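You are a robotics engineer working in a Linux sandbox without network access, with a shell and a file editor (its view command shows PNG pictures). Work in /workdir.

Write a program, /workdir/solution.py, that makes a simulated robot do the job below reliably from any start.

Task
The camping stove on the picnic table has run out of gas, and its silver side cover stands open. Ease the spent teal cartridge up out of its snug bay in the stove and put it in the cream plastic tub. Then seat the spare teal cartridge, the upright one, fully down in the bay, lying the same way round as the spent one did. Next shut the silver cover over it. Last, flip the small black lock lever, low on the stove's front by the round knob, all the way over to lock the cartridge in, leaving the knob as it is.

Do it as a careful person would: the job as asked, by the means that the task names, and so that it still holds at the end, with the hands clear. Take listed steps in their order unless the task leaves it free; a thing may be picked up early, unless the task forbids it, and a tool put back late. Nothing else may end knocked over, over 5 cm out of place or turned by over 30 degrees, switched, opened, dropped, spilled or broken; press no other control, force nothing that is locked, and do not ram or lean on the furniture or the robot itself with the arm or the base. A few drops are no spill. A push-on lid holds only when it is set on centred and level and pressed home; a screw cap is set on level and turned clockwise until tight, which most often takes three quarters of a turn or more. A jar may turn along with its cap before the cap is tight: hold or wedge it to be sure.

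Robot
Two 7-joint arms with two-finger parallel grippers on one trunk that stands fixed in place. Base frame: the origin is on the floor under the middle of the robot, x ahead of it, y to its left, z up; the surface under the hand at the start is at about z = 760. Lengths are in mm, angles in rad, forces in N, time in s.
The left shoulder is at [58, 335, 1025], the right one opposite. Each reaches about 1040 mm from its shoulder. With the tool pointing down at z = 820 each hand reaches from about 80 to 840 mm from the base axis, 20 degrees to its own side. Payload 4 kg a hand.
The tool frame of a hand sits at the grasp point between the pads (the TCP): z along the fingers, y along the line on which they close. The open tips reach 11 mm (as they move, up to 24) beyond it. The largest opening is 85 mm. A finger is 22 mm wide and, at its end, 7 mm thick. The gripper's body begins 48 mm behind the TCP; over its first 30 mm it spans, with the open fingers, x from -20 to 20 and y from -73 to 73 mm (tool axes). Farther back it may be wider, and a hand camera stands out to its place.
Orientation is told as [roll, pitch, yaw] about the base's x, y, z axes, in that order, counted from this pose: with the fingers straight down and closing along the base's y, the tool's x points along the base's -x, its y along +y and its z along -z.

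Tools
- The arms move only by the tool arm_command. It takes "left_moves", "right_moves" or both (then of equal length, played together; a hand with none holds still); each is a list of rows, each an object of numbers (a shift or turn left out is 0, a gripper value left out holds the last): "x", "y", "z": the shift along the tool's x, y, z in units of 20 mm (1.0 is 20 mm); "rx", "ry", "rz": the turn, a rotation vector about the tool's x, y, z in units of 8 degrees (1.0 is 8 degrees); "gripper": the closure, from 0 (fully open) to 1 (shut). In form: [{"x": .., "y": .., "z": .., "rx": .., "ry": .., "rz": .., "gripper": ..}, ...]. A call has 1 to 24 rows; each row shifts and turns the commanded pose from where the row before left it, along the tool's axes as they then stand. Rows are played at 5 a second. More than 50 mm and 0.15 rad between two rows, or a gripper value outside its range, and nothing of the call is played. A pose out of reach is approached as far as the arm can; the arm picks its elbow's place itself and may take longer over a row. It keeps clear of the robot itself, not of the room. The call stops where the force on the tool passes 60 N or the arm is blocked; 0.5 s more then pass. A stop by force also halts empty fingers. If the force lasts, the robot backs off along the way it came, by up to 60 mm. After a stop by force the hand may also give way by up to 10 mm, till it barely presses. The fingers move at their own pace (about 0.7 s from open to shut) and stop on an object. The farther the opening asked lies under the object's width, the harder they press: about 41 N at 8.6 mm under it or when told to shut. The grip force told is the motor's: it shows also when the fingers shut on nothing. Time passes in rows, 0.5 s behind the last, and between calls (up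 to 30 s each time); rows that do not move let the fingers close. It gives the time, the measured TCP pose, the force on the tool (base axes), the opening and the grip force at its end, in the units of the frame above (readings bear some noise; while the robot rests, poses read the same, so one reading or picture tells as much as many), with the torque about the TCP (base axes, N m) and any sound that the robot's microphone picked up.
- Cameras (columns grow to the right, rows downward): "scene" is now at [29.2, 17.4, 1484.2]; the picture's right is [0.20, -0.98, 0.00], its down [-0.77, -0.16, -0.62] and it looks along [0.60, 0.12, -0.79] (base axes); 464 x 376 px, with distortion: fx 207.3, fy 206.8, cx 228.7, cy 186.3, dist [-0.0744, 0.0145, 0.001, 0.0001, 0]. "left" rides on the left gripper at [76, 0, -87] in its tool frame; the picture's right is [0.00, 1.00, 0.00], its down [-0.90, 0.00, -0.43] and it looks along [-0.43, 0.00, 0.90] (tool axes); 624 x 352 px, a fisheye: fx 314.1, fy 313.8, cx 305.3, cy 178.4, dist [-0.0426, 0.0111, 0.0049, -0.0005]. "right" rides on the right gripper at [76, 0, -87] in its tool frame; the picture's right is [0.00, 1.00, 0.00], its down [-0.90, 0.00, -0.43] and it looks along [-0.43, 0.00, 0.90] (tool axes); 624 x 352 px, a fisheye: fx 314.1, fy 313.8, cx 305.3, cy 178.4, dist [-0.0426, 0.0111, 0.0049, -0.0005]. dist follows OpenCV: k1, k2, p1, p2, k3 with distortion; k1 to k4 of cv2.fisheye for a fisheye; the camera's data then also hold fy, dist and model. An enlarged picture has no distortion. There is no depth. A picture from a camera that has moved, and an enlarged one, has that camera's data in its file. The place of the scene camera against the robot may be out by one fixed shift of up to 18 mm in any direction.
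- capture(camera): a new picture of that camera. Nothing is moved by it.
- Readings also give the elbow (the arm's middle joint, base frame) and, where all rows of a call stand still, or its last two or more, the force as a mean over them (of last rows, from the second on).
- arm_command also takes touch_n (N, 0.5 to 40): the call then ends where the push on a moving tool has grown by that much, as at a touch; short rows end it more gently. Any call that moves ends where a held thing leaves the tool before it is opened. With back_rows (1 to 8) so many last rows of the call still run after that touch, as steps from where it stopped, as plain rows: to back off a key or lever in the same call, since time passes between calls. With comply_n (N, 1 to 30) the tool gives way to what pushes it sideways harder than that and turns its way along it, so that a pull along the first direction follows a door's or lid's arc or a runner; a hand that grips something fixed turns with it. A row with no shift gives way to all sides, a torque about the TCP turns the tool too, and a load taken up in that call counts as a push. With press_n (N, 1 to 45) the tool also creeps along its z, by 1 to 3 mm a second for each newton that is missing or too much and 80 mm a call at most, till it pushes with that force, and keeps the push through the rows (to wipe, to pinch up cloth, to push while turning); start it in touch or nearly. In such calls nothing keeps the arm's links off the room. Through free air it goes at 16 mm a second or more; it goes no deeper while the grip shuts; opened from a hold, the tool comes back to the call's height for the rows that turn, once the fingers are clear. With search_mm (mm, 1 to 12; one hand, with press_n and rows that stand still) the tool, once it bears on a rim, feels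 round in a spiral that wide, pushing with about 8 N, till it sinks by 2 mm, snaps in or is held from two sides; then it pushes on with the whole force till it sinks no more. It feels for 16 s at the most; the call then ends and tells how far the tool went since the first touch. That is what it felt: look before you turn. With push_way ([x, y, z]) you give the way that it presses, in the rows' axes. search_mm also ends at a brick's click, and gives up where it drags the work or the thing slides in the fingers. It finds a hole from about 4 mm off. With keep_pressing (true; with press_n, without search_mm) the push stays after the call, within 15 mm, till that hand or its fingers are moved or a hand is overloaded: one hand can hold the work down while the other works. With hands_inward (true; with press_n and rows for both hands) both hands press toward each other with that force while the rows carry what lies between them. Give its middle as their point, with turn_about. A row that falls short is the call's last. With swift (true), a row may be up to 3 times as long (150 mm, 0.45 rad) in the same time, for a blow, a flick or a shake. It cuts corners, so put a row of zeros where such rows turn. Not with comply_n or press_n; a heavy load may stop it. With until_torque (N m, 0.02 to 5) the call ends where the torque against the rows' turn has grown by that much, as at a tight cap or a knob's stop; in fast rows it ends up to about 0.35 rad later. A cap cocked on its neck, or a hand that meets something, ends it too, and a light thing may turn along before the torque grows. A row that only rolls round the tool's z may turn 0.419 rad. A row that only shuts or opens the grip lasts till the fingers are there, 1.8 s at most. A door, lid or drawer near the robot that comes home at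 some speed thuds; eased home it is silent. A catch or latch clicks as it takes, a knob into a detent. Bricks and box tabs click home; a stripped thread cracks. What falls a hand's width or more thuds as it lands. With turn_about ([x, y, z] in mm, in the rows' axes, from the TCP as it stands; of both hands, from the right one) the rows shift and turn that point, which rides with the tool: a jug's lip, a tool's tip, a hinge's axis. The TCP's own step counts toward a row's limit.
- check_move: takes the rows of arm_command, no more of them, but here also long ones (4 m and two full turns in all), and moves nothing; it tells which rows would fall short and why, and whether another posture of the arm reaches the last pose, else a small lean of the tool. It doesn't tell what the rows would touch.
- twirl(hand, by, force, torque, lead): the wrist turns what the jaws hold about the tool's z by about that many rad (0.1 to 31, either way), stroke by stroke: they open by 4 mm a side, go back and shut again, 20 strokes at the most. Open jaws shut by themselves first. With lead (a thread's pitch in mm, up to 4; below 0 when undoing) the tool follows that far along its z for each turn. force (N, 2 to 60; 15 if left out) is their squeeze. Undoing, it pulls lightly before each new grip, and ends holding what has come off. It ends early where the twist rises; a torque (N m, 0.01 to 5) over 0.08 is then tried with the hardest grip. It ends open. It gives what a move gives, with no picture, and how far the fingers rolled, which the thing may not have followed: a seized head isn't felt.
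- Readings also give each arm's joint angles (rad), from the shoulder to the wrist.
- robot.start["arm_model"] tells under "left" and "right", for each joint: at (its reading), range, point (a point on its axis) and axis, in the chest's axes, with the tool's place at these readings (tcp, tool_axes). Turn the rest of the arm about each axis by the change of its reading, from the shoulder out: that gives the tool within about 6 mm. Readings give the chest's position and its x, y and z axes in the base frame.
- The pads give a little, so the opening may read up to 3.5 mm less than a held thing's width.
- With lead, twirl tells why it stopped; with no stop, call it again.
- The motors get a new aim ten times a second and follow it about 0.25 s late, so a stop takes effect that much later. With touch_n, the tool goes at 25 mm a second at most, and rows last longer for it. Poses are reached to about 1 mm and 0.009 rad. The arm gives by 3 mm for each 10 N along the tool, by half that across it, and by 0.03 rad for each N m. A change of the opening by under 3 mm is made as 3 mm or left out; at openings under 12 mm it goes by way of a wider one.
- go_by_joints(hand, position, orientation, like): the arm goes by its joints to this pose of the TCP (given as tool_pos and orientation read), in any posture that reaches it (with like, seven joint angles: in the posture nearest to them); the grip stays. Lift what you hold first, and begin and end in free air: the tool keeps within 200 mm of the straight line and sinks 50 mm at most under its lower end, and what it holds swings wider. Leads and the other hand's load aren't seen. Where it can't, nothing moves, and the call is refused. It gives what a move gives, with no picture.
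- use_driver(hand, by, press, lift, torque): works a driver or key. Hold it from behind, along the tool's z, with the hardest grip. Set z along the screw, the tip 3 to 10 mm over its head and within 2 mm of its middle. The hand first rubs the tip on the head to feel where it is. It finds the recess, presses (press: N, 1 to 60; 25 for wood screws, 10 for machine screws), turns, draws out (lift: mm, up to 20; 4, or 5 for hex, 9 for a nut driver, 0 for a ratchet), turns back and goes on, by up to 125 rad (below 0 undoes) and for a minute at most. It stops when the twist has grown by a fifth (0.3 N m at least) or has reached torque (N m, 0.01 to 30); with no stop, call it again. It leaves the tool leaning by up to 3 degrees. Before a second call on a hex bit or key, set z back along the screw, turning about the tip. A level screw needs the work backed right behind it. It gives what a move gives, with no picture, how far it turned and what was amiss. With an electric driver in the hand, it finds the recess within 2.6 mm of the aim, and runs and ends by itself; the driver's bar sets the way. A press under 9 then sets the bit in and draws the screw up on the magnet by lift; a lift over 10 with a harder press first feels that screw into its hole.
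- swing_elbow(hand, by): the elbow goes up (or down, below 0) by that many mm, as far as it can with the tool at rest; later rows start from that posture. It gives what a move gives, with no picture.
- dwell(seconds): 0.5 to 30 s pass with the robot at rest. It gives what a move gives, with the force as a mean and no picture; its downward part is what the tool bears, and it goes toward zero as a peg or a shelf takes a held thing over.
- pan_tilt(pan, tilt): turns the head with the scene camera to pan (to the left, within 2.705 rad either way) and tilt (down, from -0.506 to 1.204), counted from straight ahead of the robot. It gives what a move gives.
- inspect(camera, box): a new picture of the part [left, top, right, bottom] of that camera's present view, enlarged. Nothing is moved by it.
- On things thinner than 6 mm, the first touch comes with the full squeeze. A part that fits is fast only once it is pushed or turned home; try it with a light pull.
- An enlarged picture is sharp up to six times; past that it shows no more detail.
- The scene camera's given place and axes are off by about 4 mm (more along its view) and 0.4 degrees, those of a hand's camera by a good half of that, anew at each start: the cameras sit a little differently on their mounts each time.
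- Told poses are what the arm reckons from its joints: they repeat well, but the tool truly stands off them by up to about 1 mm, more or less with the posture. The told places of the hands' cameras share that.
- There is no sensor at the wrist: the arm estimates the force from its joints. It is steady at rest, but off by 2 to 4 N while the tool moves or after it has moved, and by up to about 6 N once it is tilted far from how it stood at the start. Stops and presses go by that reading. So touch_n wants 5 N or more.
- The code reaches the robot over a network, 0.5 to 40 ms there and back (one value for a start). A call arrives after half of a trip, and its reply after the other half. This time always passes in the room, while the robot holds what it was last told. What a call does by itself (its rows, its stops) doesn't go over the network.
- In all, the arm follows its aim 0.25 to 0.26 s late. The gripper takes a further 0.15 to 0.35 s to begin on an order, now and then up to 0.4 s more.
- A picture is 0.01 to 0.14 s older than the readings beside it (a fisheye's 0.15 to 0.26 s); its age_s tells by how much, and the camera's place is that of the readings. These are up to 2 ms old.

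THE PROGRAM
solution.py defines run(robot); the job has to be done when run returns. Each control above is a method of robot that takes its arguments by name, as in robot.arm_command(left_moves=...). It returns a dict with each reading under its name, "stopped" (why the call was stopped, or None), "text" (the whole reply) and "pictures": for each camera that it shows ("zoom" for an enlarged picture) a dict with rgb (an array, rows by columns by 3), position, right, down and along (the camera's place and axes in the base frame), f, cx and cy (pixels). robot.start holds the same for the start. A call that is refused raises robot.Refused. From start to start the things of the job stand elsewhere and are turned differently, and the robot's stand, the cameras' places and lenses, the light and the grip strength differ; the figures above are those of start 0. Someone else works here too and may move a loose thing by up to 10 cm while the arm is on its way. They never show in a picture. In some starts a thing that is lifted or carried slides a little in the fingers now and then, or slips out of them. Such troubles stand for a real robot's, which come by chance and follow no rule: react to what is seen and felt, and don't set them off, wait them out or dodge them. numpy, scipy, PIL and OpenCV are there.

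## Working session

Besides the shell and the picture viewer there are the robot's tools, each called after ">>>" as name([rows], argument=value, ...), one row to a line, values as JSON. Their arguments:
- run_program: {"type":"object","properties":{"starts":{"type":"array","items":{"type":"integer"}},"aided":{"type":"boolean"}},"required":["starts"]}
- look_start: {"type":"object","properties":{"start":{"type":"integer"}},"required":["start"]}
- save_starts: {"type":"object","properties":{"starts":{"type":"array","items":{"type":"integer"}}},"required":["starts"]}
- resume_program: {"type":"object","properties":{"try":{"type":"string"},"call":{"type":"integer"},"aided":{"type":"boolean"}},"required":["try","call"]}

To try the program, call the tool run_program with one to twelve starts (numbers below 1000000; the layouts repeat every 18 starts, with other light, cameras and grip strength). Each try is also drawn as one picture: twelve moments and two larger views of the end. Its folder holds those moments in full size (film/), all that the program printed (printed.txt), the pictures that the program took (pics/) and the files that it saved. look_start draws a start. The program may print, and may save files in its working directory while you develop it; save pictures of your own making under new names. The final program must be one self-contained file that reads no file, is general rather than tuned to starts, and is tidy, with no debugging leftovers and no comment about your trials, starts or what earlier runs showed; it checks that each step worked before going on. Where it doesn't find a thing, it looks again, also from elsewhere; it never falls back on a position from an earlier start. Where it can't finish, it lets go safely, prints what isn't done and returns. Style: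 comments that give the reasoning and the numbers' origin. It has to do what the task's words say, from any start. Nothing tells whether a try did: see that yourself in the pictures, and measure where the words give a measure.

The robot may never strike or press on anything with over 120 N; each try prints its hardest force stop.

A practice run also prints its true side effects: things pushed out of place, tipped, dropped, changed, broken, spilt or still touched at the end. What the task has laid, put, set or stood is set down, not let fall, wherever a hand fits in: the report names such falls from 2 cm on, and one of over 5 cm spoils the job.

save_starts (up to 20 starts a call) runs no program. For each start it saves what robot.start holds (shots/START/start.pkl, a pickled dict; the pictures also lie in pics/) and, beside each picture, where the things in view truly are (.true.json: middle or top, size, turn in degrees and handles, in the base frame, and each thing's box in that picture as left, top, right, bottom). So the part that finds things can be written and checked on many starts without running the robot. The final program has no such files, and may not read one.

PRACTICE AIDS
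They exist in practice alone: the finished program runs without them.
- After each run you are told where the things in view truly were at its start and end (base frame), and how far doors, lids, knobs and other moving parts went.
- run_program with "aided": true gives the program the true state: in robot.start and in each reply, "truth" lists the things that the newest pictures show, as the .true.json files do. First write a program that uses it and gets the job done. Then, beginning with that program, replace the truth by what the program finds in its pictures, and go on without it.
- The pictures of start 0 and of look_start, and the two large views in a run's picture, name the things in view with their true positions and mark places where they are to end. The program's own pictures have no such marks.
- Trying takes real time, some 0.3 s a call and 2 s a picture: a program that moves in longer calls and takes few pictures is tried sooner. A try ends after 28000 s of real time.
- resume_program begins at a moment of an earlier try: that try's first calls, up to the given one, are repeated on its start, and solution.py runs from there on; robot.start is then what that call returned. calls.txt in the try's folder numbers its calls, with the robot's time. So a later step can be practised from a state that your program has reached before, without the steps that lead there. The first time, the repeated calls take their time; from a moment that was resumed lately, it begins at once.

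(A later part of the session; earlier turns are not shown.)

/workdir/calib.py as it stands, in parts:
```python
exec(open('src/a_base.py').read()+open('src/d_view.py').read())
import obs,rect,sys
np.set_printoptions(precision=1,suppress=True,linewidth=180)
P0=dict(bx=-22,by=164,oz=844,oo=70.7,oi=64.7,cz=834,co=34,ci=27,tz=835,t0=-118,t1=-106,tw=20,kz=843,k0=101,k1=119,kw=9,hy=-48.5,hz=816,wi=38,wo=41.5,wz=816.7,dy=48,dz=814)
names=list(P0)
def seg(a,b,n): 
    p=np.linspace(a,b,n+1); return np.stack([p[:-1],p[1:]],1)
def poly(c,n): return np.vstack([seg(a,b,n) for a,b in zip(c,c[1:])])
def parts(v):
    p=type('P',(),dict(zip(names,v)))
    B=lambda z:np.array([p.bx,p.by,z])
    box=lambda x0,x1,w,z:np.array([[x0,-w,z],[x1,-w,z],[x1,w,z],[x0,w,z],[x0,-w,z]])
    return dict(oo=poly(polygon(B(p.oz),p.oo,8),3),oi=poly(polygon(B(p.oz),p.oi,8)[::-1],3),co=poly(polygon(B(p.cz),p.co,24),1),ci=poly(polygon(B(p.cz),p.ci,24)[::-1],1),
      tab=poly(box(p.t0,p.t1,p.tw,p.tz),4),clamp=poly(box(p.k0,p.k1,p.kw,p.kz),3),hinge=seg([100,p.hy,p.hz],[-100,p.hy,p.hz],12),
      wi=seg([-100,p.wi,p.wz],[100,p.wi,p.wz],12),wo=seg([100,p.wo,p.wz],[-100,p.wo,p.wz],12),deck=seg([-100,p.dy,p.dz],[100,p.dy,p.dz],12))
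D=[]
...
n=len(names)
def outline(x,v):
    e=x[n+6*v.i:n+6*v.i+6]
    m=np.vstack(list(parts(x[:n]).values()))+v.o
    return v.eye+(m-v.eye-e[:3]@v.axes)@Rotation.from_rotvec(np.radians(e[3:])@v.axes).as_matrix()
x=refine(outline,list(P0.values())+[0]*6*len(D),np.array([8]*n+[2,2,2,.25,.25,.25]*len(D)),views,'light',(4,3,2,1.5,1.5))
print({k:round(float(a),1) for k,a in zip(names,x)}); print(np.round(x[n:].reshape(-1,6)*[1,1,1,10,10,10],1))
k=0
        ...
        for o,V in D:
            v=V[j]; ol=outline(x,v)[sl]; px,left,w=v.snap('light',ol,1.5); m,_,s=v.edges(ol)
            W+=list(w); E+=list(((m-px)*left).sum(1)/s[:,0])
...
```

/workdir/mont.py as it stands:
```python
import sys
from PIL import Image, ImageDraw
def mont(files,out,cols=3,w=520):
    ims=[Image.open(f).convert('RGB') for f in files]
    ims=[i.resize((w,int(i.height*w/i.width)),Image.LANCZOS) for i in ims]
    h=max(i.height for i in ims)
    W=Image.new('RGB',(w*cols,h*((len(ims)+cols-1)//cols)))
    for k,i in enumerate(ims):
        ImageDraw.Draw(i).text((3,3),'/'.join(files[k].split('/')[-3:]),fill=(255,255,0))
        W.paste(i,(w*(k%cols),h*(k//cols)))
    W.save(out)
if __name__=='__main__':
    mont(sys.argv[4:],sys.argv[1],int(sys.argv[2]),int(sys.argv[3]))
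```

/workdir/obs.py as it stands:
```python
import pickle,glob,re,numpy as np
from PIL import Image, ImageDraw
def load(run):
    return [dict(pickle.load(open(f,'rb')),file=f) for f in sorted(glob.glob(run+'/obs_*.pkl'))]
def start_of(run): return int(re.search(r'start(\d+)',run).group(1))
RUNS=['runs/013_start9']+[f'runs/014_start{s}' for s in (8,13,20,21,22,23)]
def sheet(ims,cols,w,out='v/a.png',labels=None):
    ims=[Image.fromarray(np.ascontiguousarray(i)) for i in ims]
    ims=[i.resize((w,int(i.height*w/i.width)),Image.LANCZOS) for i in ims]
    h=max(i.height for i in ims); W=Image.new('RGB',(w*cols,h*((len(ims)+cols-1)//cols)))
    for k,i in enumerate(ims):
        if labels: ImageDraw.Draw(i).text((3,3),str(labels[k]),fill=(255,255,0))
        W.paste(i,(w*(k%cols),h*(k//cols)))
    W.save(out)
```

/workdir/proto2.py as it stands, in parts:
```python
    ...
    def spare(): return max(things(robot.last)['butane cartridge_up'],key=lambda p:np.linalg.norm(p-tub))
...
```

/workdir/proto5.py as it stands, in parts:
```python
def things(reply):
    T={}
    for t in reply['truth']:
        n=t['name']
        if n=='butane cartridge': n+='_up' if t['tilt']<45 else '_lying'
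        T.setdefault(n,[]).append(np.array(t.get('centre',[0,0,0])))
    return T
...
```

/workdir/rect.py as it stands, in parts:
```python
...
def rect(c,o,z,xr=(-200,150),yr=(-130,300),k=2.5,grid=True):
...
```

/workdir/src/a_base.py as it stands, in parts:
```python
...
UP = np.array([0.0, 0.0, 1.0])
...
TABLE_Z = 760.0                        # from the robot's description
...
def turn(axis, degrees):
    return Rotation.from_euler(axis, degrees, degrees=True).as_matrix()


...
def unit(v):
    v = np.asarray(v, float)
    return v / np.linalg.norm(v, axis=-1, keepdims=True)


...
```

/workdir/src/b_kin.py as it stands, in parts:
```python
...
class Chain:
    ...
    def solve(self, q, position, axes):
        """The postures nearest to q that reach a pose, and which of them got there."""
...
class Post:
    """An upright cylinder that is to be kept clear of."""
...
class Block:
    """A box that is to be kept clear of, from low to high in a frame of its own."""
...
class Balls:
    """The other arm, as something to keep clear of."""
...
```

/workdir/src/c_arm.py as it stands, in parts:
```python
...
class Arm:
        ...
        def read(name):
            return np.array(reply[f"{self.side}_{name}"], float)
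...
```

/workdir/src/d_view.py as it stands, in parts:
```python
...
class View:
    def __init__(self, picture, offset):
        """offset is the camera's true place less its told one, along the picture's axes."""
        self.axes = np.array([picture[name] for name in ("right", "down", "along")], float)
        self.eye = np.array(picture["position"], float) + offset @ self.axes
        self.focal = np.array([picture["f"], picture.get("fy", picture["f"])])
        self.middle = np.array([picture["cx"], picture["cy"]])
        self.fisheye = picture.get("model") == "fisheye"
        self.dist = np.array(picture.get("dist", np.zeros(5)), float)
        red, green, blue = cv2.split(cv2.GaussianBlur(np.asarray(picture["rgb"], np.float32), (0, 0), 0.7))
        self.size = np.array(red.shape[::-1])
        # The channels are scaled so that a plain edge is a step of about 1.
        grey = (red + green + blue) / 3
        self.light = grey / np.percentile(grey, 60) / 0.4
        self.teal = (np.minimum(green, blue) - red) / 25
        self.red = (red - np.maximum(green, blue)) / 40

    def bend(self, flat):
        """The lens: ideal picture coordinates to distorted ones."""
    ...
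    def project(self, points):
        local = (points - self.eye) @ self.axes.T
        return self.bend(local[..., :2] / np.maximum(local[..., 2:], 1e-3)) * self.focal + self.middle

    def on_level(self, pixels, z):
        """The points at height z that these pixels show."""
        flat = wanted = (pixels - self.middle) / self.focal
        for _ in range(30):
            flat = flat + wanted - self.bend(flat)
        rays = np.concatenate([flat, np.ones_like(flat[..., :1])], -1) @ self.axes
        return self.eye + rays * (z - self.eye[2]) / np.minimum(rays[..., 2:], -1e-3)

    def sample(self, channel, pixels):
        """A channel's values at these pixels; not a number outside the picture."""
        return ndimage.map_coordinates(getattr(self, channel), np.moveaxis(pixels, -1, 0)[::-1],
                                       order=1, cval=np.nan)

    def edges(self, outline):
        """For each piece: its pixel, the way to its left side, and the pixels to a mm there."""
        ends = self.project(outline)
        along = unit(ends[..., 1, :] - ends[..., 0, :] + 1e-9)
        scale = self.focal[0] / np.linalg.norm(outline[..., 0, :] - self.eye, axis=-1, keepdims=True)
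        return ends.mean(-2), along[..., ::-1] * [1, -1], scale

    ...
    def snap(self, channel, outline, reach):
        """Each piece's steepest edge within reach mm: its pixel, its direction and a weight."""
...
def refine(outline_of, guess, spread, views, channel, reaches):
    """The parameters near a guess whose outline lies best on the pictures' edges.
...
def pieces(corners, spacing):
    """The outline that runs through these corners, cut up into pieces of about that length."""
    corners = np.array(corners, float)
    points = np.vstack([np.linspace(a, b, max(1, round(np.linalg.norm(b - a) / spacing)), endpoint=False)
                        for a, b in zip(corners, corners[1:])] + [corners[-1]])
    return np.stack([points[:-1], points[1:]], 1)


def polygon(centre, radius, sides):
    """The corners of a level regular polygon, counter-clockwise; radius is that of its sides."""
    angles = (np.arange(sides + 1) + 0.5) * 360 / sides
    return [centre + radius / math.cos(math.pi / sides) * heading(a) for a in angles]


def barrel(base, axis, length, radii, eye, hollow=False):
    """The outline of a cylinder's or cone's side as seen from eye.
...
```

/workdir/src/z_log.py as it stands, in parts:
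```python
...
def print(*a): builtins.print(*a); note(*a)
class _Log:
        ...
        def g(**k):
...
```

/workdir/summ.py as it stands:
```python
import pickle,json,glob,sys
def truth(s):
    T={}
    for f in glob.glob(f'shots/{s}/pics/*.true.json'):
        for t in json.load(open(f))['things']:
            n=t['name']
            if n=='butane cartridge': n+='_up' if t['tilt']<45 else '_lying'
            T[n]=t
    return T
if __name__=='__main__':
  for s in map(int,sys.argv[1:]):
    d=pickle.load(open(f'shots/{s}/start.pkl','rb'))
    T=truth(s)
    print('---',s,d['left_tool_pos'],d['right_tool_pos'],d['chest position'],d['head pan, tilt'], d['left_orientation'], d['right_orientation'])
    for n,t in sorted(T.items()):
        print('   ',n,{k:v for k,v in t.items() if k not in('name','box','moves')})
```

View /workdir/v/a.png

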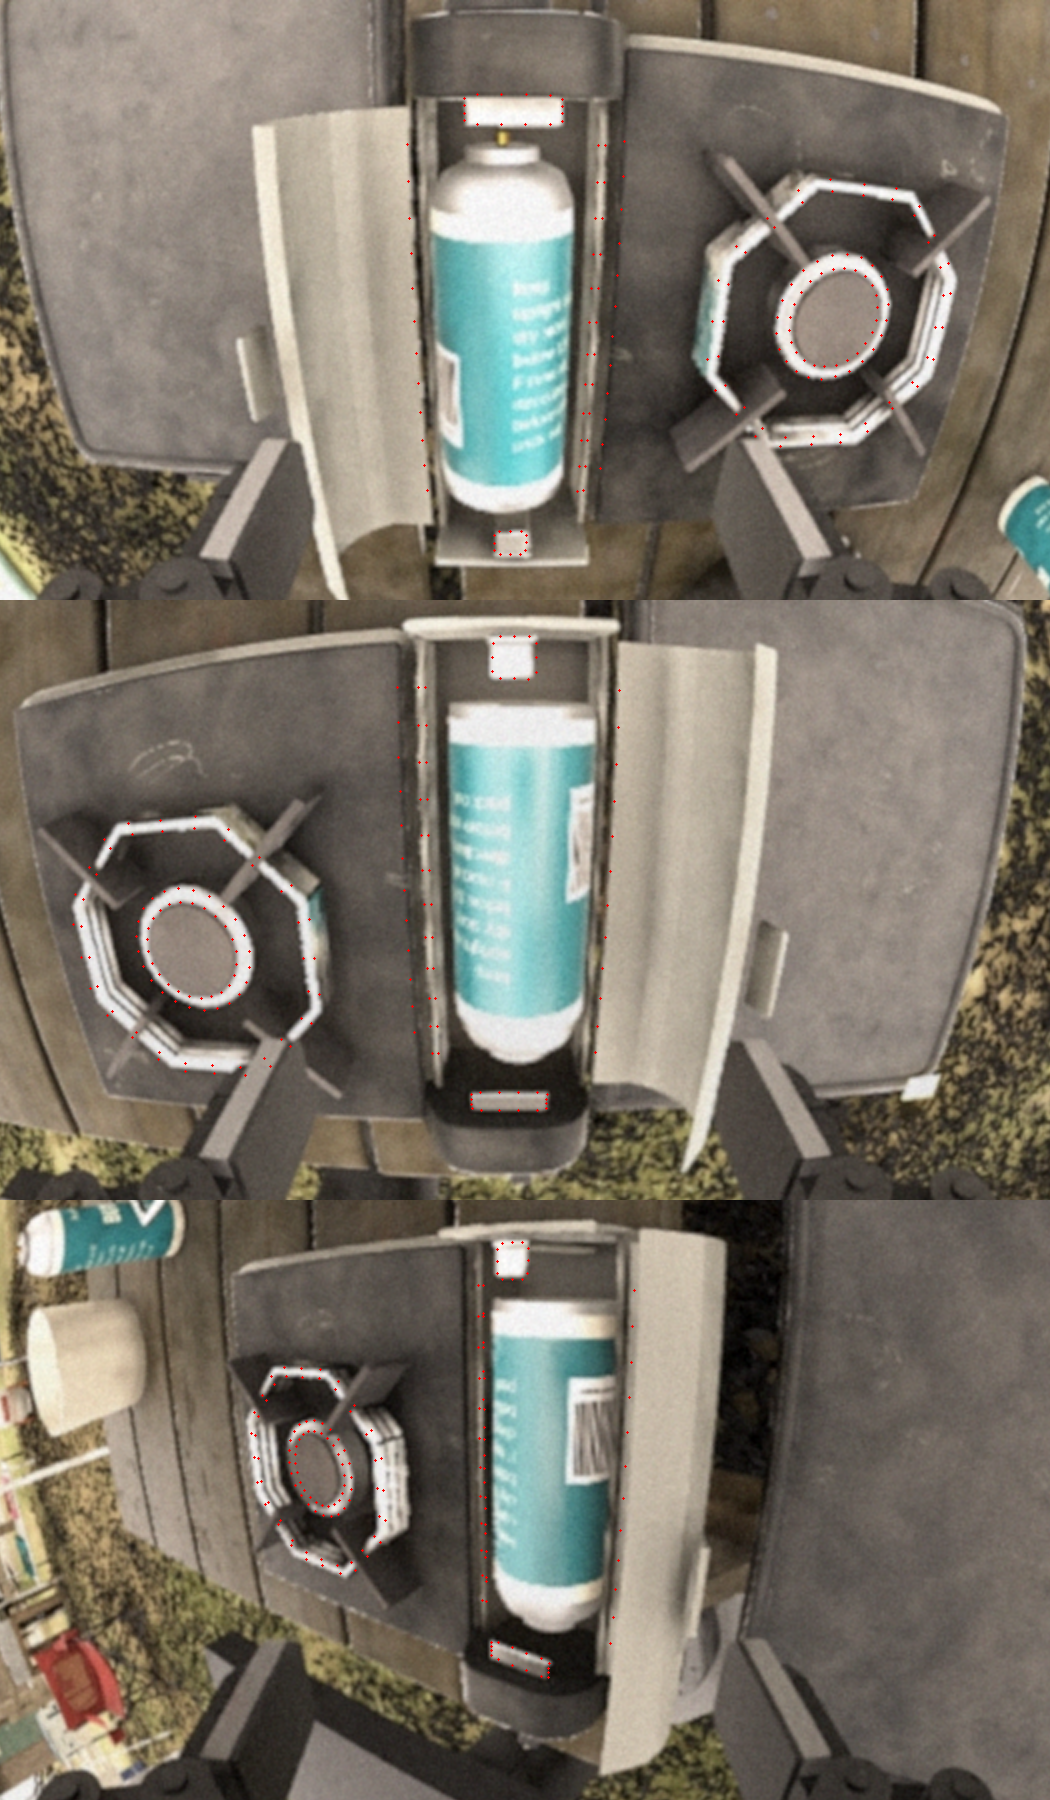

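```bash
cd /workdir; python - <<'EOF'
s=open('calib.py').read()
s=s.replace("e=x[n+6*v.i:n+6*v.i+6]","E=x[n:].reshape(-1,6); e=E[v.i]-E.mean(0)")
s=s.replace("[2,2,2,.25,.25,.25]","[.5,.5,.5,.05,.05,.05]").replace("by=164","by=160")
s=s[:s.index('ims=[]')]
open('calib.py','w').write(s)
EOF
time python calib.py
```

```text
{'bx': -22.0, 'by': 162.4, 'oz': 842.8, 'oo': 70.6, 'oi': 65.4, 'cz': 836.2, 'co': 33.4, 'ci': 27.1, 'tz': 833.3, 't0': -119.1, 't1': -106.5, 'tw': 20.1, 'kz': 843.4, 'k0': 100.6, 'k1': 118.7, 'kw': 8.6, 'hy': -46.0, 'hz': 822.4, 'wi': 38.2, 'wo': 41.5, 'wz': 816.0, 'dy': 52.7, 'dz': 803.5}
[[-4.6 -0.1 -2.  -4.9  5.4 -1.4]
 [ 0.  -1.5 -4.7 -5.3  0.   0.2]
 [-0.2  1.7  1.3 -0.1 -0.  -0.5]
 [ 1.6 -0.2  2.1  0.2 -1.9  3. ]
 [-0.3  0.2  3.4 -4.7 -2.   2.9]
 [ 0.3 -0.  -0.1  0.1  1.9  2.1]
 [ 1.8  0.3 -6.3  0.   0.1 -0.1]]
oo     w0.82 b 0.05 s0.48 | w0.83 b-0.13 s0.57 | w0.73 b-0.09 s1.39
oi     w0.73 b 0.31 s1.04 | w0.72 b 0.60 s1.08 | w0.68 b 0.01 s1.39
co     w0.96 b 0.39 s1.05 | w1.00 b 0.34 s0.80 | w0.72 b 0.02 s1.47
ci     w1.00 b-0.09 s0.26 | w1.00 b 0.03 s0.59 | w0.48 b 0.57 s1.50
tab    w1.00 b-0.04 s0.59 | w1.00 b 0.06 s0.77 | w0.59 b 0.18 s1.04
clamp  w1.00 b-0.05 s0.79 | w0.94 b-0.07 s0.61 | w0.54 b-0.00 s1.01
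hinge  w1.00 b-0.32 s0.45 | w0.98 b 0.56 s0.75 | w0.93 b-0.09 s1.04
wi     w0.89 b 0.32 s0.58 | w0.90 b-0.17 s0.87 | w0.45 b-0.48 s1.28
wo     w1.00 b-0.30 s0.44 | w0.95 b 0.45 s0.67 | w0.53 b-0.33 s1.11
deck   w0.70 b 0.35 s0.48 | w0.68 b-0.55 s0.77 | w0.71 b-0.22 s1.07
real	1m33.900s
user	1m39.748s
sys	0m0.136s
```

```bash
cd /workdir; python - <<'EOF'
s=open('calib.py').read()
a=s.index("def outline(x,v)"); b=s.index("print({k:round")
s=s[:a]+'''for j,v in enumerate(views): v.j=j
m0=n+6*len(D)
def outline(x,v):
    e=x[n+6*v.i:n+6*v.i+6]+x[m0+6*v.j:m0+6*v.j+6]
    m=np.vstack(list(parts(x[:n]).values()))+v.o
    return v.eye+(m-v.eye-e[:3]@v.axes)@Rotation.from_rotvec(np.radians(e[3:])@v.axes).as_matrix()
x0=np.array(list(P0.values())+[0.]*6*(len(D)+len(views))); x=x0.copy()
sp=np.array([8]*n+[2.3,2.3,2.3,.25,.25,.25]*len(D)+([.6]*3+[.1]*3+[.6]*3+[.1]*3+[1.5]*3+[.3]*3)*len(D))
for reach in (6,5,4,3,2,2,1.5,1.5):
    F=[v.snap('light',outline(x,v),reach) for v in views]
    for it in range(3):
        H=np.diag(1/sp**2); g=(x-x0)/sp**2
        for v,(px,left,w) in zip(views,F):
            def res(x):
                m,_,s=v.edges(outline(x,v)); return ((m-px)*left).sum(1)/s[:,0]
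            idx=list(range(n))+list(range(n+6*v.i,n+6*v.i+6))+list(range(m0+6*v.j,m0+6*v.j+6))
            r=res(x); J=np.array([(res(x+np.eye(len(x))[i]*0.01)-r)/0.01 for i in idx]).T
            W=w**2/(1+(r/(reach/3))**2)/1.0**2
            H[np.ix_(idx,idx)]+=J.T@(W[:,None]*J); g[idx]+=J.T@(W*r)
        x=x-np.linalg.solve(H,g)
print(np.round(x[m0:].reshape(-1,18)*([1,1,1,10,10,10]*3),1))
'''+s[b:].replace("x[n:].reshape(-1,6)","x[n:m0].reshape(-1,6)")
s=s.replace("oz=844,oo=70.7,oi=64.7,cz=834,co=34,ci=27,tz=835","oz=843,oo=70.6,oi=65.2,cz=836,co=33.8,ci=27,tz=834").replace("by=160","by=162").replace("hy=-48.5,hz=816","hy=-47,hz=818")
open('calib.py','w').write(s)
EOF
time python calib.py
```

```text
[[-0.4 -0.2 -0.3  0.3 -0.6  0.1  0.4  0.3  0.  -0.5  0.2 -0.3  0.1  0.3  1.4 -2.   6.1  0.7]
 [ 0.2 -0.3 -0.   0.5  0.4  0.2 -0.   0.4 -0.2 -0.7 -0.4 -0.1 -0.8 -0.2  0.4 -0.6 -1.9 -0.1]
 [ 0.1 -0.   0.2  0.   0.1 -0.2 -0.2  0.2 -0.  -0.3 -0.3 -0.1  0.6 -0.2  0.2  0.2  1.6  1.6]
 [-0.   0.3  0.4 -0.3 -0.1  0.1 -0.  -0.1 -0.2  0.1 -0.2  0.1  0.8 -0.6  0.2  1.7  2.2 -0.3]
 [ 0.2  0.1  0.3  0.  -0.   0.4 -0.2  0.2  0.1 -0.2 -0.3 -0.1 -0.3 -0.3 -0.3 -0.5 -1.2 -0.4]
 [-0.1  0.4  0.1 -0.7 -0.1  0.5 -0.  -0.3 -0.   0.5  0.1 -0.9  0.8 -0.7  0.2  2.7  4.5  2.4]
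 [ 0.1 -0.2  0.1  0.2 -0.  -0.3  0.1  0.3 -0.3 -0.4 -0.2  0.2  0.1 -0.5 -0.5  0.4  1.6  1. ]]
{'bx': -22.0, 'by': 159.0, 'oz': 848.2, 'oo': 69.3, 'oi': 63.7, 'cz': 841.6, 'co': 33.1, 'ci': 26.4, 'tz': 838.9, 't0': -117.0, 't1': -104.4, 'tw': 19.8, 'kz': 848.4, 'k0': 98.5, 'k1': 115.9, 'kw': 8.5, 'hy': -46.4, 'hz': 819.1, 'wi': 38.1, 'wo': 41.5, 'wz': 817.9, 'dy': 54.2, 'dz': 796.3}
[[-1.   2.2 -0.4 -2.1  1.7 -0.7]
 [ 0.9  1.6 -2.5 -1.3 -1.1  1. ]
 [ 0.1  2.1  2.9 -1.6  0.2 -0.9]
 [ 1.4  0.9  3.5 -0.4 -0.5  1. ]
 [ 0.3  2.8  4.9 -1.5 -2.6  1.7]
 [ 0.5  1.1  1.3  0.6  2.9 -0.7]
 [ 2.2  1.  -4.6 -1.4 -0.2  0.1]]
oo     w0.87 b 0.04 s0.57 | w0.82 b-0.18 s0.49 | w0.90 b 0.61 s0.97
oi     w0.84 b 0.39 s1.02 | w0.74 b 0.40 s1.05 | w0.93 b 0.40 s0.86
co     w1.00 b 0.22 s0.69 | w1.00 b 0.13 s0.71 | w0.98 b 0.23 s0.88
ci     w1.00 b-0.20 s0.56 | w1.00 b-0.13 s0.49 | w0.76 b 0.26 s0.62
tab    w1.00 b-0.10 s0.32 | w1.00 b 0.01 s0.34 | w1.00 b 0.18 s0.44
clamp  w1.00 b 0.02 s0.49 | w1.00 b 0.03 s0.46 | w1.00 b 0.07 s0.41
hinge  w1.00 b 0.00 s0.31 | w1.00 b 0.02 s0.26 | w1.00 b-0.00 s0.30
wi     w0.88 b-0.10 s0.46 | w0.91 b-0.06 s0.38 | w0.99 b 0.20 s0.45
wo     w1.00 b-0.03 s0.26 | w1.00 b-0.10 s0.34 | w0.97 b 0.21 s0.41
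deck   w0.73 b-0.00 s0.34 | w0.69 b-0.09 s0.34 | w0.99 b 0.03 s0.44
real	0m22.603s
user	0m22.623s
sys	0m0.091s
```

```bash
cd /workdir; python summ.py 0 | cut -c1-330
```

```text
--- 0 [406.3, 215.6, 1147.1] [454.8, -69.9, 1093.1] [-0.1, -0.1, 1024.8] [0.202, 0.908] [-0.002, -0.002, 0.0] [0.0, -0.002, -0.002]
    butane cartridge_lying {'centre': [554.0, -49.0, 809.0], 'size': [66.0, 66.0, 182.0], 'yaw': -90.0, 'tilt': 90, 'foot_top_z': [771.0, 846.0]}
    butane cartridge_up {'centre': [770.0, 422.0, 851.0], 'size': [66.0, 66.0, 182.0], 'yaw': -70.0, 'tilt': 0, 'foot_top_z': [760.0, 942.0]}
    butane stove {'centre': [543.0, 76.0, 807.0], 'size': [330.0, 279.0, 95.0], 'yaw': -90.0, 'tilt': 0, 'foot_top_z': [760.0, 855.0]}
    cartridge clamp {'centre': [672.0, -44.0, 816.0], 'axis': [-1.0, 0.0, 0.0], 'now': 0.0, 'shut_open': [0.0, 43.0]}
    cartridge cover {'centre': [558.0, -133.0, 847.0], 'handles': [[545.0, -154.0, 883.0]], 'axis': [1.0, 0.0, 0.0], 'pivot': [545.0, -88.0, 818.0], 'now': 115.0, 'shut_open': [0.0, 115.0]}
    cartridge lock lever {'centre': [389.0, -5.0, 802.0], 'handles': [[384.0, -5.0, 805.0]], 'axis': [0.0, -1.0, 0.0], 'pivot': [403.0, -5.0, 796.0], 'now': 0.0, 'shut_open': [0.0, 50.0]}
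    mixing tub {'centre': [573.0, 467.0, 823.0], 'size': [170.0, 166.0, 125.0], 'yaw': 89.0, 'tilt': 0, 'foot_top_z': [760.0, 885.0]}
    stove knob {'centre': [394.0, -51.0, 816.0], 'handles': [[386.0, -51.0, 816.0]], 'axis': [-1.0, 0.0, 0.0], 'pivot': [403.0, -51.0, 816.0], 'now': 0.0, 'shut_open': [0.0, 160.0]}
```

```bash
cd /workdir; python - <<'EOF'
s=open('calib.py').read()
s=s.replace("dy=48,dz=814)","dy=51,dz=806,l0=18,l1=145,lr=33)").replace("wz=816.7","wz=816.3")
s=s.replace("def parts(v):","def parts(v,eye=np.array([0,0,1100.])):")
s=s.replace("deck=seg([-100,p.dy,p.dz],[100,p.dy,p.dz],12))","deck=seg([-100,p.dy,p.dz],[100,p.dy,p.dz],12),\n      label=barrel(np.array([88-p.l0,-5,809]),np.array([-1.,0,0]),p.l1-p.l0,(p.lr,p.lr),eye))")
s=s.replace("m=np.vstack(list(parts(x[:n]).values()))+v.o","m=np.vstack(list(parts(x[:n],v.eye-v.o).values()))+v.o")
s=s.replace("F=[v.snap('light',outline(x,v),reach) for v in views]","F=[[np.concatenate(z) for z in zip(v.snap('light',outline(x,v)[:-64],reach),v.snap('teal',outline(x,v)[-64:],reach))] for v in views]")
s=s.replace("for reach in (6,","sp[names.index('wz')]=0.05\nfor reach in (6,")
s=s.replace("print(np.round(x[m0:]","#").replace("v.snap('light',ol,1.5)","v.snap('teal' if nm=='label' else 'light',ol,1.5)")
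open('calib.py','w').write(s)
EOF
time python calib.py
```

```text
{'bx': -22.0, 'by': 160.3, 'oz': 845.8, 'oo': 69.9, 'oi': 64.2, 'cz': 839.1, 'co': 33.3, 'ci': 26.6, 'tz': 836.4, 't0': -117.9, 't1': -105.1, 'tw': 19.9, 'kz': 846.2, 'k0': 99.2, 'k1': 116.7, 'kw': 8.6, 'hy': -46.7, 'hz': 817.1, 'wi': 38.1, 'wo': 41.6, 'wz': 816.3, 'dy': 54.5, 'dz': 794.0, 'l0': 17.5, 'l1': 143.6, 'lr': 32.9}
[[-0.9  1.4 -0.4 -1.9  1.6 -0.4]
 [ 1.   0.9 -2.5 -0.8 -1.1  1.1]
 [ 0.3  1.5  3.1 -0.9 -0.  -0.7]
 [ 1.6  0.1  3.7  0.2 -0.8  0.8]
 [ 0.5  1.6  4.7 -1.8 -2.8  1.7]
 [ 0.6 -0.4  1.1 -0.1  2.9 -0.9]
 [ 2.4  0.  -4.9 -1.3 -0.3 -0.1]]
oo     w0.87 b 0.03 s0.56 | w0.82 b-0.14 s0.48 | w0.91 b 0.56 s0.95
oi     w0.84 b 0.38 s1.03 | w0.75 b 0.38 s1.08 | w0.93 b 0.45 s0.90
co     w1.00 b 0.25 s0.72 | w1.00 b 0.15 s0.73 | w0.99 b 0.21 s0.89
ci     w1.00 b-0.19 s0.53 | w1.00 b-0.13 s0.47 | w0.75 b 0.30 s0.63
tab    w1.00 b-0.10 s0.32 | w1.00 b 0.02 s0.35 | w1.00 b 0.17 s0.48
clamp  w1.00 b 0.01 s0.51 | w1.00 b 0.03 s0.49 | w1.00 b 0.06 s0.40
hinge  w1.00 b 0.02 s0.31 | w1.00 b 0.01 s0.26 | w1.00 b 0.00 s0.31
wi     w0.88 b-0.19 s0.48 | w0.90 b-0.11 s0.39 | w0.99 b 0.36 s0.52
wo     w1.00 b 0.03 s0.27 | w1.00 b-0.07 s0.33 | w0.97 b 0.04 s0.35
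deck   w0.73 b-0.00 s0.33 | w0.69 b-0.09 s0.34 | w0.99 b 0.02 s0.45
label  w0.89 b-0.01 s0.36 | w0.89 b 0.01 s0.34 | w0.74 b 0.09 s0.64
real	0m27.101s
user	0m27.200s
sys	0m0.083s
```

```bash
cd /workdir
python - <<'EOF'
s=open('src/d_view.py').read()
s=s.replace('''    def __init__(self, picture, offset):
        """offset is the camera's true place less its told one, along the picture's axes."""
''','''    def __init__(self, picture):
''').replace(" + offset @ self.axes\n","\n")
s=s.replace("        self.red = (red - np.maximum(green, blue)) / 40\n","        self.red = (red - np.maximum(green, blue)) / 40\n        self.brass = (np.minimum(red, green) - blue) / 50\n")
s=s.replace('''    def edges(self, outline):''','''    def at(self, channel, points):
        return np.nan_to_num(self.sample(channel, self.project(points)))

    def blobs(self, channel):
        """The pixels of each patch where a colour channel is over 1, with gaps such as print closed."""
        mask = (getattr(self, channel) > 1).astype(np.uint8)
        size = 2 * round(self.focal[0] / 250) + 1
        count, labels = cv2.connectedComponents(cv2.morphologyEx(mask, cv2.MORPH_CLOSE, np.ones((size, size))))
        return [np.argwhere(labels == k)[:, ::-1].astype(float) for k in range(1, count)]

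    def edges(self, outline):''')
open('src/d_view.py','w').write(s)
EOF
cat > src/e_find.py <<'EOF'
# ---------------------------------------------------------------------------
# The things. Their sizes (mm) are measured from pictures and by touch.
# ---------------------------------------------------------------------------
CAN_RADIUS, CAN_LENGTH = 33.0, 182.0
LABEL = (17.5, 143.6)  # the teal label's ends, from the can's base
BALANCE = 88.0         # its centre of mass, from the base
NOZZLE = 188.0         # the middle of the brass nozzle, from the base

TUB_RADII, TUB_HEIGHT, TUB_FLOOR = (74.0, 84.0), 125.0, 764.0
POT_RADIUS, POT_LID_Z = 91.0, 912.0

# The stove's frame: the origin is on the floor under the middle of the bay,
# x runs along the bay from the knob to the clamp, y points to the burner.
BAY_FLOOR, WALL_TOP, BAY_HALF_WIDTH = 776.0, 816.5, 38.0
SEATED_Z = BAY_FLOOR + CAN_RADIUS
FRONT_LIP, BACK_LIP = -105.0, 99.0  # the tab and the clamp overhang the bay's ends
BURNER = np.array([-22.0, 160.3, 0.0])
HINGE = np.array([-12.0, -44.0, 818.0])  # on the cover's axis, level with its handle
LEVER_PIVOT = np.array([-154.0, 39.0, 796.0])

# The part of the table that the arms can work on, with some to spare.
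WORK_LOW, WORK_HIGH = np.array([220.0, -450.0]), np.array([950.0, 800.0])


def within_reach(points):
    return np.all((points[..., :2] > WORK_LOW) & (points[..., :2] < WORK_HIGH), -1)


def grid(low, high, step):
    """Points on the floor, step apart."""
    x, y = np.meshgrid(*(np.arange(a, b + 1, step) for a, b in zip(low[:2], high[:2])))
    return np.column_stack([x.ravel(), y.ravel(), np.zeros(x.size)])


def bright_ring(outer, inner, z, sides):
    return np.vstack([pieces(polygon(z * UP, outer, sides), 20), pieces(polygon(z * UP, inner, sides)[::-1], 20)])


def bright_top(x0, x1, y0, y1, z, spacing):
    return pieces([(x0, y0, z), (x1, y0, z), (x1, y1, z), (x0, y1, z), (x0, y0, z)], spacing)


# What is bright on the dark stove: the burner's ring and its eight-sided wind
# shield; the tab, the clamp, the bay's left wall and the foot of the open cover.
BURNER_EDGES = np.vstack([bright_ring(33.3, 26.6, 839, 16), bright_ring(70, 64.2, 846, 8)])
BAY_EDGES = np.vstack([
    bright_top(-118, FRONT_LIP, -20, 20, 836, 6), bright_top(BACK_LIP, 117, -8.6, 8.6, 846, 6),
    pieces([(-100, 38, 816), (100, 38, 816)], 16), pieces([(100, 41.6, 816), (-100, 41.6, 816)], 16),
    pieces([(100, -46.7, 817), (-100, -46.7, 817)], 12)])


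class Stove:
    def __init__(self, x, y, yaw):
        self.pose = np.array([x, y, yaw], float)
        self.origin, self.axes = np.array([x, y, 0.0]), turn("z", yaw)
        self.back, self.left = self.axes[:, 0], self.axes[:, 1]

    def at(self, *point):
        """A point of the stove's frame in the base frame."""
        return self.origin + self.axes @ np.ravel(point)

    def local(self, point):
        return (point - self.origin) @ self.axes

    def outline(self):
        return self.origin + np.vstack([BURNER_EDGES + BURNER, BAY_EDGES]) @ self.axes.T

    def obstacles(self):
        """Deck, valve housing with the knob, back wall, open cover and burner."""
        blocks = (([-154, -45, 700], [126, 285, 810]), ([-182, -45, 700], [-105, 45, 851]),
                  ([99, -42, 700], [126, 42, 847]), ([-115, -118, 700], [125, -74, 888]))
        return [Block(low, high, self.origin, self.axes) for low, high in blocks] + [Post(self.at(BURNER), 100, 856)]


class Can:
    """A cartridge: the middle of its base, and its axis toward the nozzle."""

    def __init__(self, base, axis):
        self.base, self.axis = np.array(base, float), unit(axis)
        self.middle = self.at(CAN_LENGTH / 2)
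        self.upright = self.axis[2] > 0.97

    def at(self, height):
        return self.base + height * self.axis

    def moved(self, shift, spin=np.eye(3)):
        """This can, turned about its middle and shifted."""
        return Can(self.middle + shift + spin @ (self.base - self.middle), spin @ self.axis)

    def flipped(self):
        """The can that has its label in the same place, but its nozzle at the other end."""
        return Can(self.at(sum(LABEL)), -self.axis)

    def outline(self, view):
        return barrel(self.at(LABEL[0]), self.axis, LABEL[1] - LABEL[0], (CAN_RADIUS, CAN_RADIUS), view.eye)

    def balls(self):
        return np.array([[*self.at(height), CAN_RADIUS + 4] for height in (22, 55, 90, 125, 158)])

    def obstacle(self):
        return Balls(self.balls()[:, :3], self.balls()[:, 3])


def find_stove(view, low, high):
    """The stove whose burner is between low and high, and its support in the picture."""
    # The burner looks much the same however the stove is turned, so it is sought first.
    places = grid(low, high, 5)
    marks = np.concatenate([view.support("light", BURNER_EDGES[::2] + part[:, None, None], 3)
                            for part in np.array_split(places, len(places) // 2000 + 1)])
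    burner = places[marks.argmax()]
    guesses = [Stove(*(burner + shift - turn("z", yaw) @ BURNER)[:2], yaw)
               for yaw in np.arange(-60, 61, 1.5) for shift in grid([-3, -3], [3, 3], 3)]
    marks = view.support("light", np.array([guess.outline() for guess in guesses]), 2)
    return fit_stove(view, guesses[marks.argmax()])


def fit_stove(view, guess):
    stove = Stove(*refine(lambda pose, _: Stove(*pose).outline(), guess.pose, [5, 5, 2], [view], "light", (5, 3, 2)))
    return stove, view.support("light", stove.outline(), 2)


def fit_can(view, guess, shifts, turns=(), spread=0):
    """The can near a guess that fits the teal label best, and its support.

    It may be off along the directions in shifts and about those in turns. With
    spread, starts up to that many mm and degrees away are tried as well.
    """
    def placed(values):
        twist = np.radians(values[len(shifts):]) @ np.reshape(turns, (-1, 3))
        return guess.moved(values[:len(shifts)] @ np.array(shifts), Rotation.from_rotvec(twist).as_matrix())

    def support(values, width):
        return view.support("teal", placed(values).outline(view), width)

    count = len(shifts) + len(turns)
    starts = [np.zeros(count)]
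    if spread:
        scattered = np.random.default_rng(0).uniform(-spread, spread, (300, count))
        starts += sorted(scattered, key=lambda values: -support(values, 8))[:2]
    fits = [refine(lambda values, _: placed(values).outline(view), start, [10.0] * count, [view], "teal", (14, 7, 3, 2))
            for start in starts]
    best = max(fits, key=lambda values: support(values, 2))
    return placed(best), support(best, 2)


def nozzle_first(view, can):
    """The can or its flipped twin, whichever has its nozzle where the picture shows brass."""
    def brass(one):
        return view.at("brass", one.at(NOZZLE) + np.mgrid[-6:7:2, -6:7:2, -6:7:2].reshape(3, -1).T).max()

    twins = can, can.flipped()
    if max(map(brass, twins)) > 1:
        return max(twins, key=brass)
    # No brass is seen: the nozzle is at the end that faces away.
    return min(twins, key=lambda one: one.axis @ (view.eye - one.middle))


def can_of_blob(view, blob):
    """The can that explains a patch of teal, whether it stands, lies or leans, and its support."""
    half = sum(LABEL) / 2
    foot = view.on_level(blob.mean(0), TABLE_Z + half) - half * UP
    standing = fit_can(view, Can(foot, UP), np.eye(3)[:2])
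    if standing[1] > 0.75:
        return standing
    fits = []
    for z, slope in ((SEATED_Z - 8, 0), (SEATED_Z + 40, 0.7), (SEATED_Z + 40, -0.7)):
        points = view.on_level(blob, z)
        axis = unit(np.linalg.svd(points - points.mean(0), full_matrices=False)[2][0] + slope * UP)
        guess = Can(points.mean(0) - half * axis, axis)
        across = unit(np.cross(UP, axis))
        fits.append(fit_can(view, guess, np.eye(3), [across, np.cross(axis, across)]))
    can, support = max(fits, key=lambda fit: fit[1])
    return standing if support < standing[1] + 0.1 else (nozzle_first(view, can), support)


def teal_patches(view):
    """The patches of teal over the work area that are large enough for a part of a label."""
    patches = []
    for blob in view.blobs("teal"):
        place = view.on_level(blob.mean(0), SEATED_Z + 20)
        area = len(blob) * (np.linalg.norm(place - view.eye) / view.focal[0]) ** 2
        if within_reach(place) and area > 500:  # a whole label shows up to 8000 mm2
            patches.append((place, blob))
    return patches


def tub_outline(foot, view):
    return barrel(np.array([foot[0], foot[1], TABLE_Z]), UP, TUB_HEIGHT, TUB_RADII, view.eye, hollow=True)


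def find_tub(view, low, high):
    """Where between low and high the bright tub stands, and its support."""
    places = grid(low, high, 16)
    # Its near wall, half way up, is brighter than anything on the dark table.
    wall = places + unit((view.eye - places) * [1, 1, 0]) * TUB_RADII[0] + (TABLE_Z + TUB_HEIGHT / 2) * UP
    places = places[np.argsort(-view.at("light", wall))[:600]]
    marks = view.support("light", np.array([tub_outline(place, view) for place in places]), 12)
    fits = [refine(tub_outline, place[:2], [15, 15], [view], "light", (16, 8, 4))
            for place in places[np.argsort(-marks)[:3]]]
    supports = [view.support("light", tub_outline(fit, view), 5) for fit in fits]
    return np.append(fits[np.argmax(supports)], 0), max(supports)


def find_pot(view):
    """Where the pot stands: a grey lid with a red handle on it. None if there is none."""
    lid = pieces(polygon(POT_LID_Z * UP, POT_RADIUS, 24), 30)
    best, best_mark = None, 0.25
    for blob in view.blobs("red"):
        handle = view.on_level(blob.mean(0), POT_LID_Z + 25)
        if within_reach(handle):
            places = grid(handle - 24, handle + 24, 6)
            marks = view.support("light", lid + places[:, None, None], 8)
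            if marks.max() > best_mark:
                best, best_mark = places[marks.argmax()], marks.max()
    return best


EOF
cat > t_find.py <<'EOF'
exec(''.join(open(f'src/{n}.py').read() for n in ('a_base','b_kin','d_view','e_find')))
import obs,rect,sys,time
from summ import truth
np.set_printoptions(precision=1,suppress=True,linewidth=180)
def tm(f,*a):
    t=time.time(); r=f(*a); return r,time.time()-t
if __name__=='__main__':
  for r in obs.RUNS:
    s=obs.start_of(r); T=truth(s%18); o=rect.bay(s); V=[View(x['pic']) for x in obs.load(r)]
    tub=np.array(T['mixing tub']['centre']); sp=np.array(T['butane cartridge_up']['centre']); sc=np.array(T['butane cartridge_lying']['centre'])
    print('==',s)
    (st,m),t=tm(find_stove,V[0],WORK_LOW,WORK_HIGH); (s2,m2),t2=tm(find_stove,V[3],st.at(BURNER)-30,st.at(BURNER)+30)
    print(' stove',st.pose-o,f'{m:.2f} {t:.1f}s zoom',s2.pose-o,f'{m2:.2f} {t2:.1f}s',end=' hand ')
    for v in V[4:7]:
        (s3,m3),t=tm(find_stove,v,s2.at(BURNER)-120,s2.at(BURNER)+120); print(s3.pose-o,f'{m3:.2f}',end=' ')
    (tb,m),t=tm(find_tub,V[0],WORK_LOW,WORK_HIGH); tb2,m2=find_tub(V[1],tb-40,tb+40); p=find_pot(V[0])
    print('\n tub',(tb-tub)[:2],f'{m:.2f} {t:.1f}s',(tb2-tub)[:2],f'{m2:.2f}','pot',None if p is None else p-o-[268,221,0],end=' cans')
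    for k in (0,2,3,5,7,8):
        for place,blob in teal_patches(V[k]):
            (c,m),t=tm(can_of_blob,V[k],blob)
            ref=min((sp,sc),key=lambda q:np.linalg.norm(q-c.middle))
            if k==0 or m>0.5: print(f'\n   v{k}','sp' if ref is sp else 'sc',c.middle-ref,np.round(c.axis*100),f'{m:.2f} {t:.1f}s',end='')
    print()
EOF
time python t_find.py 2>&1 | head -60
```

```text
== 9
 stove [34.1 -2.   8.9] 0.30 0.7s zoom [114.4  52.3  43.1] 0.34 0.1s hand [-1.6  0.8  0. ] 0.83 [ 3.2  0.2 -0. ] 0.83 [ 3.   5.8 -0.4] 0.72 
 tub [9.9 3.3] 0.96 0.1s [8.8 1.4] 0.82 pot [30.6 -4.7  0. ] cans
   v0 sp [21.2  1.8  0. ] [  0.   0. 100.] 0.89 0.0s
   v0 sc [ 48.5 -14.4 -13.4] [100.   3.   5.] 0.88 0.2s
   v2 sp [16.3 -1.4  0. ] [  0.   0. 100.] 0.92 0.0s
   v3 sp [17.3 -1.2  0. ] [  0.   0. 100.] 0.76 0.0s
   v3 sc [ 47.1 -13.9  -0.5] [98.  5. 17.] 0.65 0.2s
   v5 sc [ 1.4  0.5 -4.2] [-100.   -0.    3.] 0.85 0.2s
   v7 sp [0.2 0.2 0. ] [  0.   0. 100.] 0.80 0.0s
   v8 sp [ 6.1 -3.2  0. ] [  0.   0. 100.] 0.72 0.2s
== 8
 stove [ 9.1  1.7 -0.1] 0.57 0.6s zoom [ 8.   2.2 -0.2] 0.67 0.1s hand [ 0.2 -0.9  0.3] 0.82 [ 2.8 -0.3  0.4] 0.77 [ 2.4 -0.6  0.3] 0.76 
 tub [7.1 9.7] 0.98 0.1s [6.8 7.3] 0.91 pot [24.  12.5  0. ] cans
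   v0 sp [16.7 12.9  0. ] [  0.   0. 100.] 0.87 0.0s
   v0 sc [31.   2.9  1.8] [100.   0.   1.] 0.83 0.2s
   v2 sp [13.7  8.5  0. ] [  0.   0. 100.] 0.93 0.0s
   v3 sc [ 147.9    6.5 -130.2] [ 93.   1. -36.] 0.68 0.2s
   v5 sc [ 0.3  0.1 -4.2] [-100.   -0.    2.] 0.87 0.2s
   v7 sp [0.8 0.1 0. ] [  0.   0. 100.] 0.87 0.0s
   v8 sc [ 575.1 -400.8  -47.9] [ 45. -89.   9.] 0.61 0.2s
   v8 sp [ 1.6 -0.2  0. ] [  0.   0. 100.] 0.82 0.0s
== 13
 stove [-26.5  -9.8  -9.7] 0.36 0.6s zoom [-8.7 -8.9 -3.1] 0.51 0.1s hand [-2.7 -0.  -0.2] 0.91 [ 2.3  0.1 -0.2] 0.89 [ 0.9  3.9 -0.2] 0.84 
 tub [-2.5 -6.1] 1.00 0.1s [-3.2 -8.4] 0.98 pot [17.8 -5.8  0. ] cans
   v0 sp [ 2.9 -4.5  0. ] [  0.   0. 100.] 0.87 0.0s
   v0 sc [ 42.4 -15.9 -19.9] [100.   1.   5.] 0.89 0.2s
   v2 sp [ 1.7 -5.9  0. ] [  0.   0. 100.] 0.89 0.0s
   v3 sc [ 22.1 -11.4   6.4] [100.   1.   5.] 0.82 0.2s
   v5 sc [ 3.7 -0.2  1.9] [-100.    0.   -0.] 0.88 0.2s
   v7 sc [-129.9 -437.2 -143.8] [-98.  17.  14.] 0.57 0.2s
   v7 sp [1.  3.2 0. ] [  0.   0. 100.] 0.91 0.0s
   v8 sp [0.3 2.4 0. ] [  0.   0. 100.] 0.88 0.0s
== 20
 stove [53.3 19.3 16.6] 0.33 0.6s zoom [ 6.1  2.5 -0.1] 0.58 0.1s hand [-2.1 -0.5 -0.1] 0.90 [-1.2  1.6 -0.2] 0.88 [-4.2  6.  -0.5] 0.70 
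 tub [ 7.2 17.1] 0.88 0.1s [ 5.9 13.8] 0.77 pot [23.6  7.   0. ] cans
   v0 sp [17.3 13.6  0. ] [  0.   0. 100.] 0.83 0.0s
   v0 sc [32.2  2.6 -3.3] [100.   1.   1.] 0.88 0.2s
   v2 sp [13.1 11.1  0. ] [  0.   0. 100.] 0.82 0.0s
   v3 sp [14.2 11.8  0. ] [  0.   0. 100.] 0.85 0.0s
   v3 sc [ 50.5  -3.4 -16.6] [ 99.  -4. -15.] 0.61 0.2s
   v5 sc [0.9 1.1 3.5] [-100.   -1.    1.] 0.88 0.2s
   v7 sp [0.2 2.  0. ] [  0.   0. 100.] 0.74 0.2s
   v8 sp [1.9 0.8 0. ] [  0.   0. 100.] 0.69 0.2s
== 21
 stove [13.5 -0.3  0.8] 0.36 0.6s zoom [-113.    33.5  -46.6] 0.42 0.1s hand [-4.   1.2  0.2] 0.86 [ 2.9 -0.6  0. ] 0.86 [ 4.  -0.9  0.1] 0.86 
 tub [12.1 12. ] 0.90 0.1s [11.6  9.7] 0.81 pot [21.6 -2.8  0. ] cans
   v0 sp [21.7  8.7  0. ] [  0.   0. 100.] 0.88 0.0s
   v0 sc [34.2 -3.6  1. ] [100.   1.   4.] 0.92 0.2s
   v2 sp [18.2  6.3  0. ] [  0.   0. 100.] 0.88 0.0s
   v3 sc [ 77.3 -15.7 -36.6] [ 91. -12. -41.] 0.67 0.2s
   v5 sc [ 4.5 -1.   2.6] [-100.   -1.   -0.] 0.86 0.2s
   v7 sp [-1.8 -0.5  0. ] [  0.   0. 100.] 0.91 0.0s
   v8 sp [-0.  -0.5  0. ] [  0.   0. 100.] 0.87 0.0s
== 22
 stove [-18.6   3.4  -9.3] 0.39 0.6s zoom [ 8.2  1.5 -0.2] 0.54 0.1s hand [-1.  -1.7 -0. ] 0.88 [-1.9  2.2 -0.6] 0.90 [-6.8  9.5 -1. ] 0.46 
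 tub [ 6.8 10.3] 0.98 0.1s [6.8 6.5] 0.81 pot [25.8  7.8  0. ] cans
   v0 sp [17.3 11.2  0. ] [  0.   0. 100.] 0.87 0.0s
   v0 sc [ 48.8  -1.2 -16.5] [100.   2.   7.] 0.91 0.2s
   v2 sp [13.   8.3  0. ] [  0.   0. 100.] 0.91 0.0s
real	0m17.206s
user	0m16.988s
sys	0m0.308s
```

```bash
cd /workdir; python mont.py v/a.png 4 400 runs/008_start1/pics/{032_left,033_scene,041_left,043_scene}.png runs/009_start2/pics/{033_left,034_scene,042_left,044_scene}.png runs/009_start6/pics/03[23]_left.png runs/009_start6/pics/03[34]_scene.png runs/009_start6/pics/04[12]_left.png  runs/009_start6/pics/04[34]_scene.png 2>&1 | tail -1
```

```text
(no output)
```

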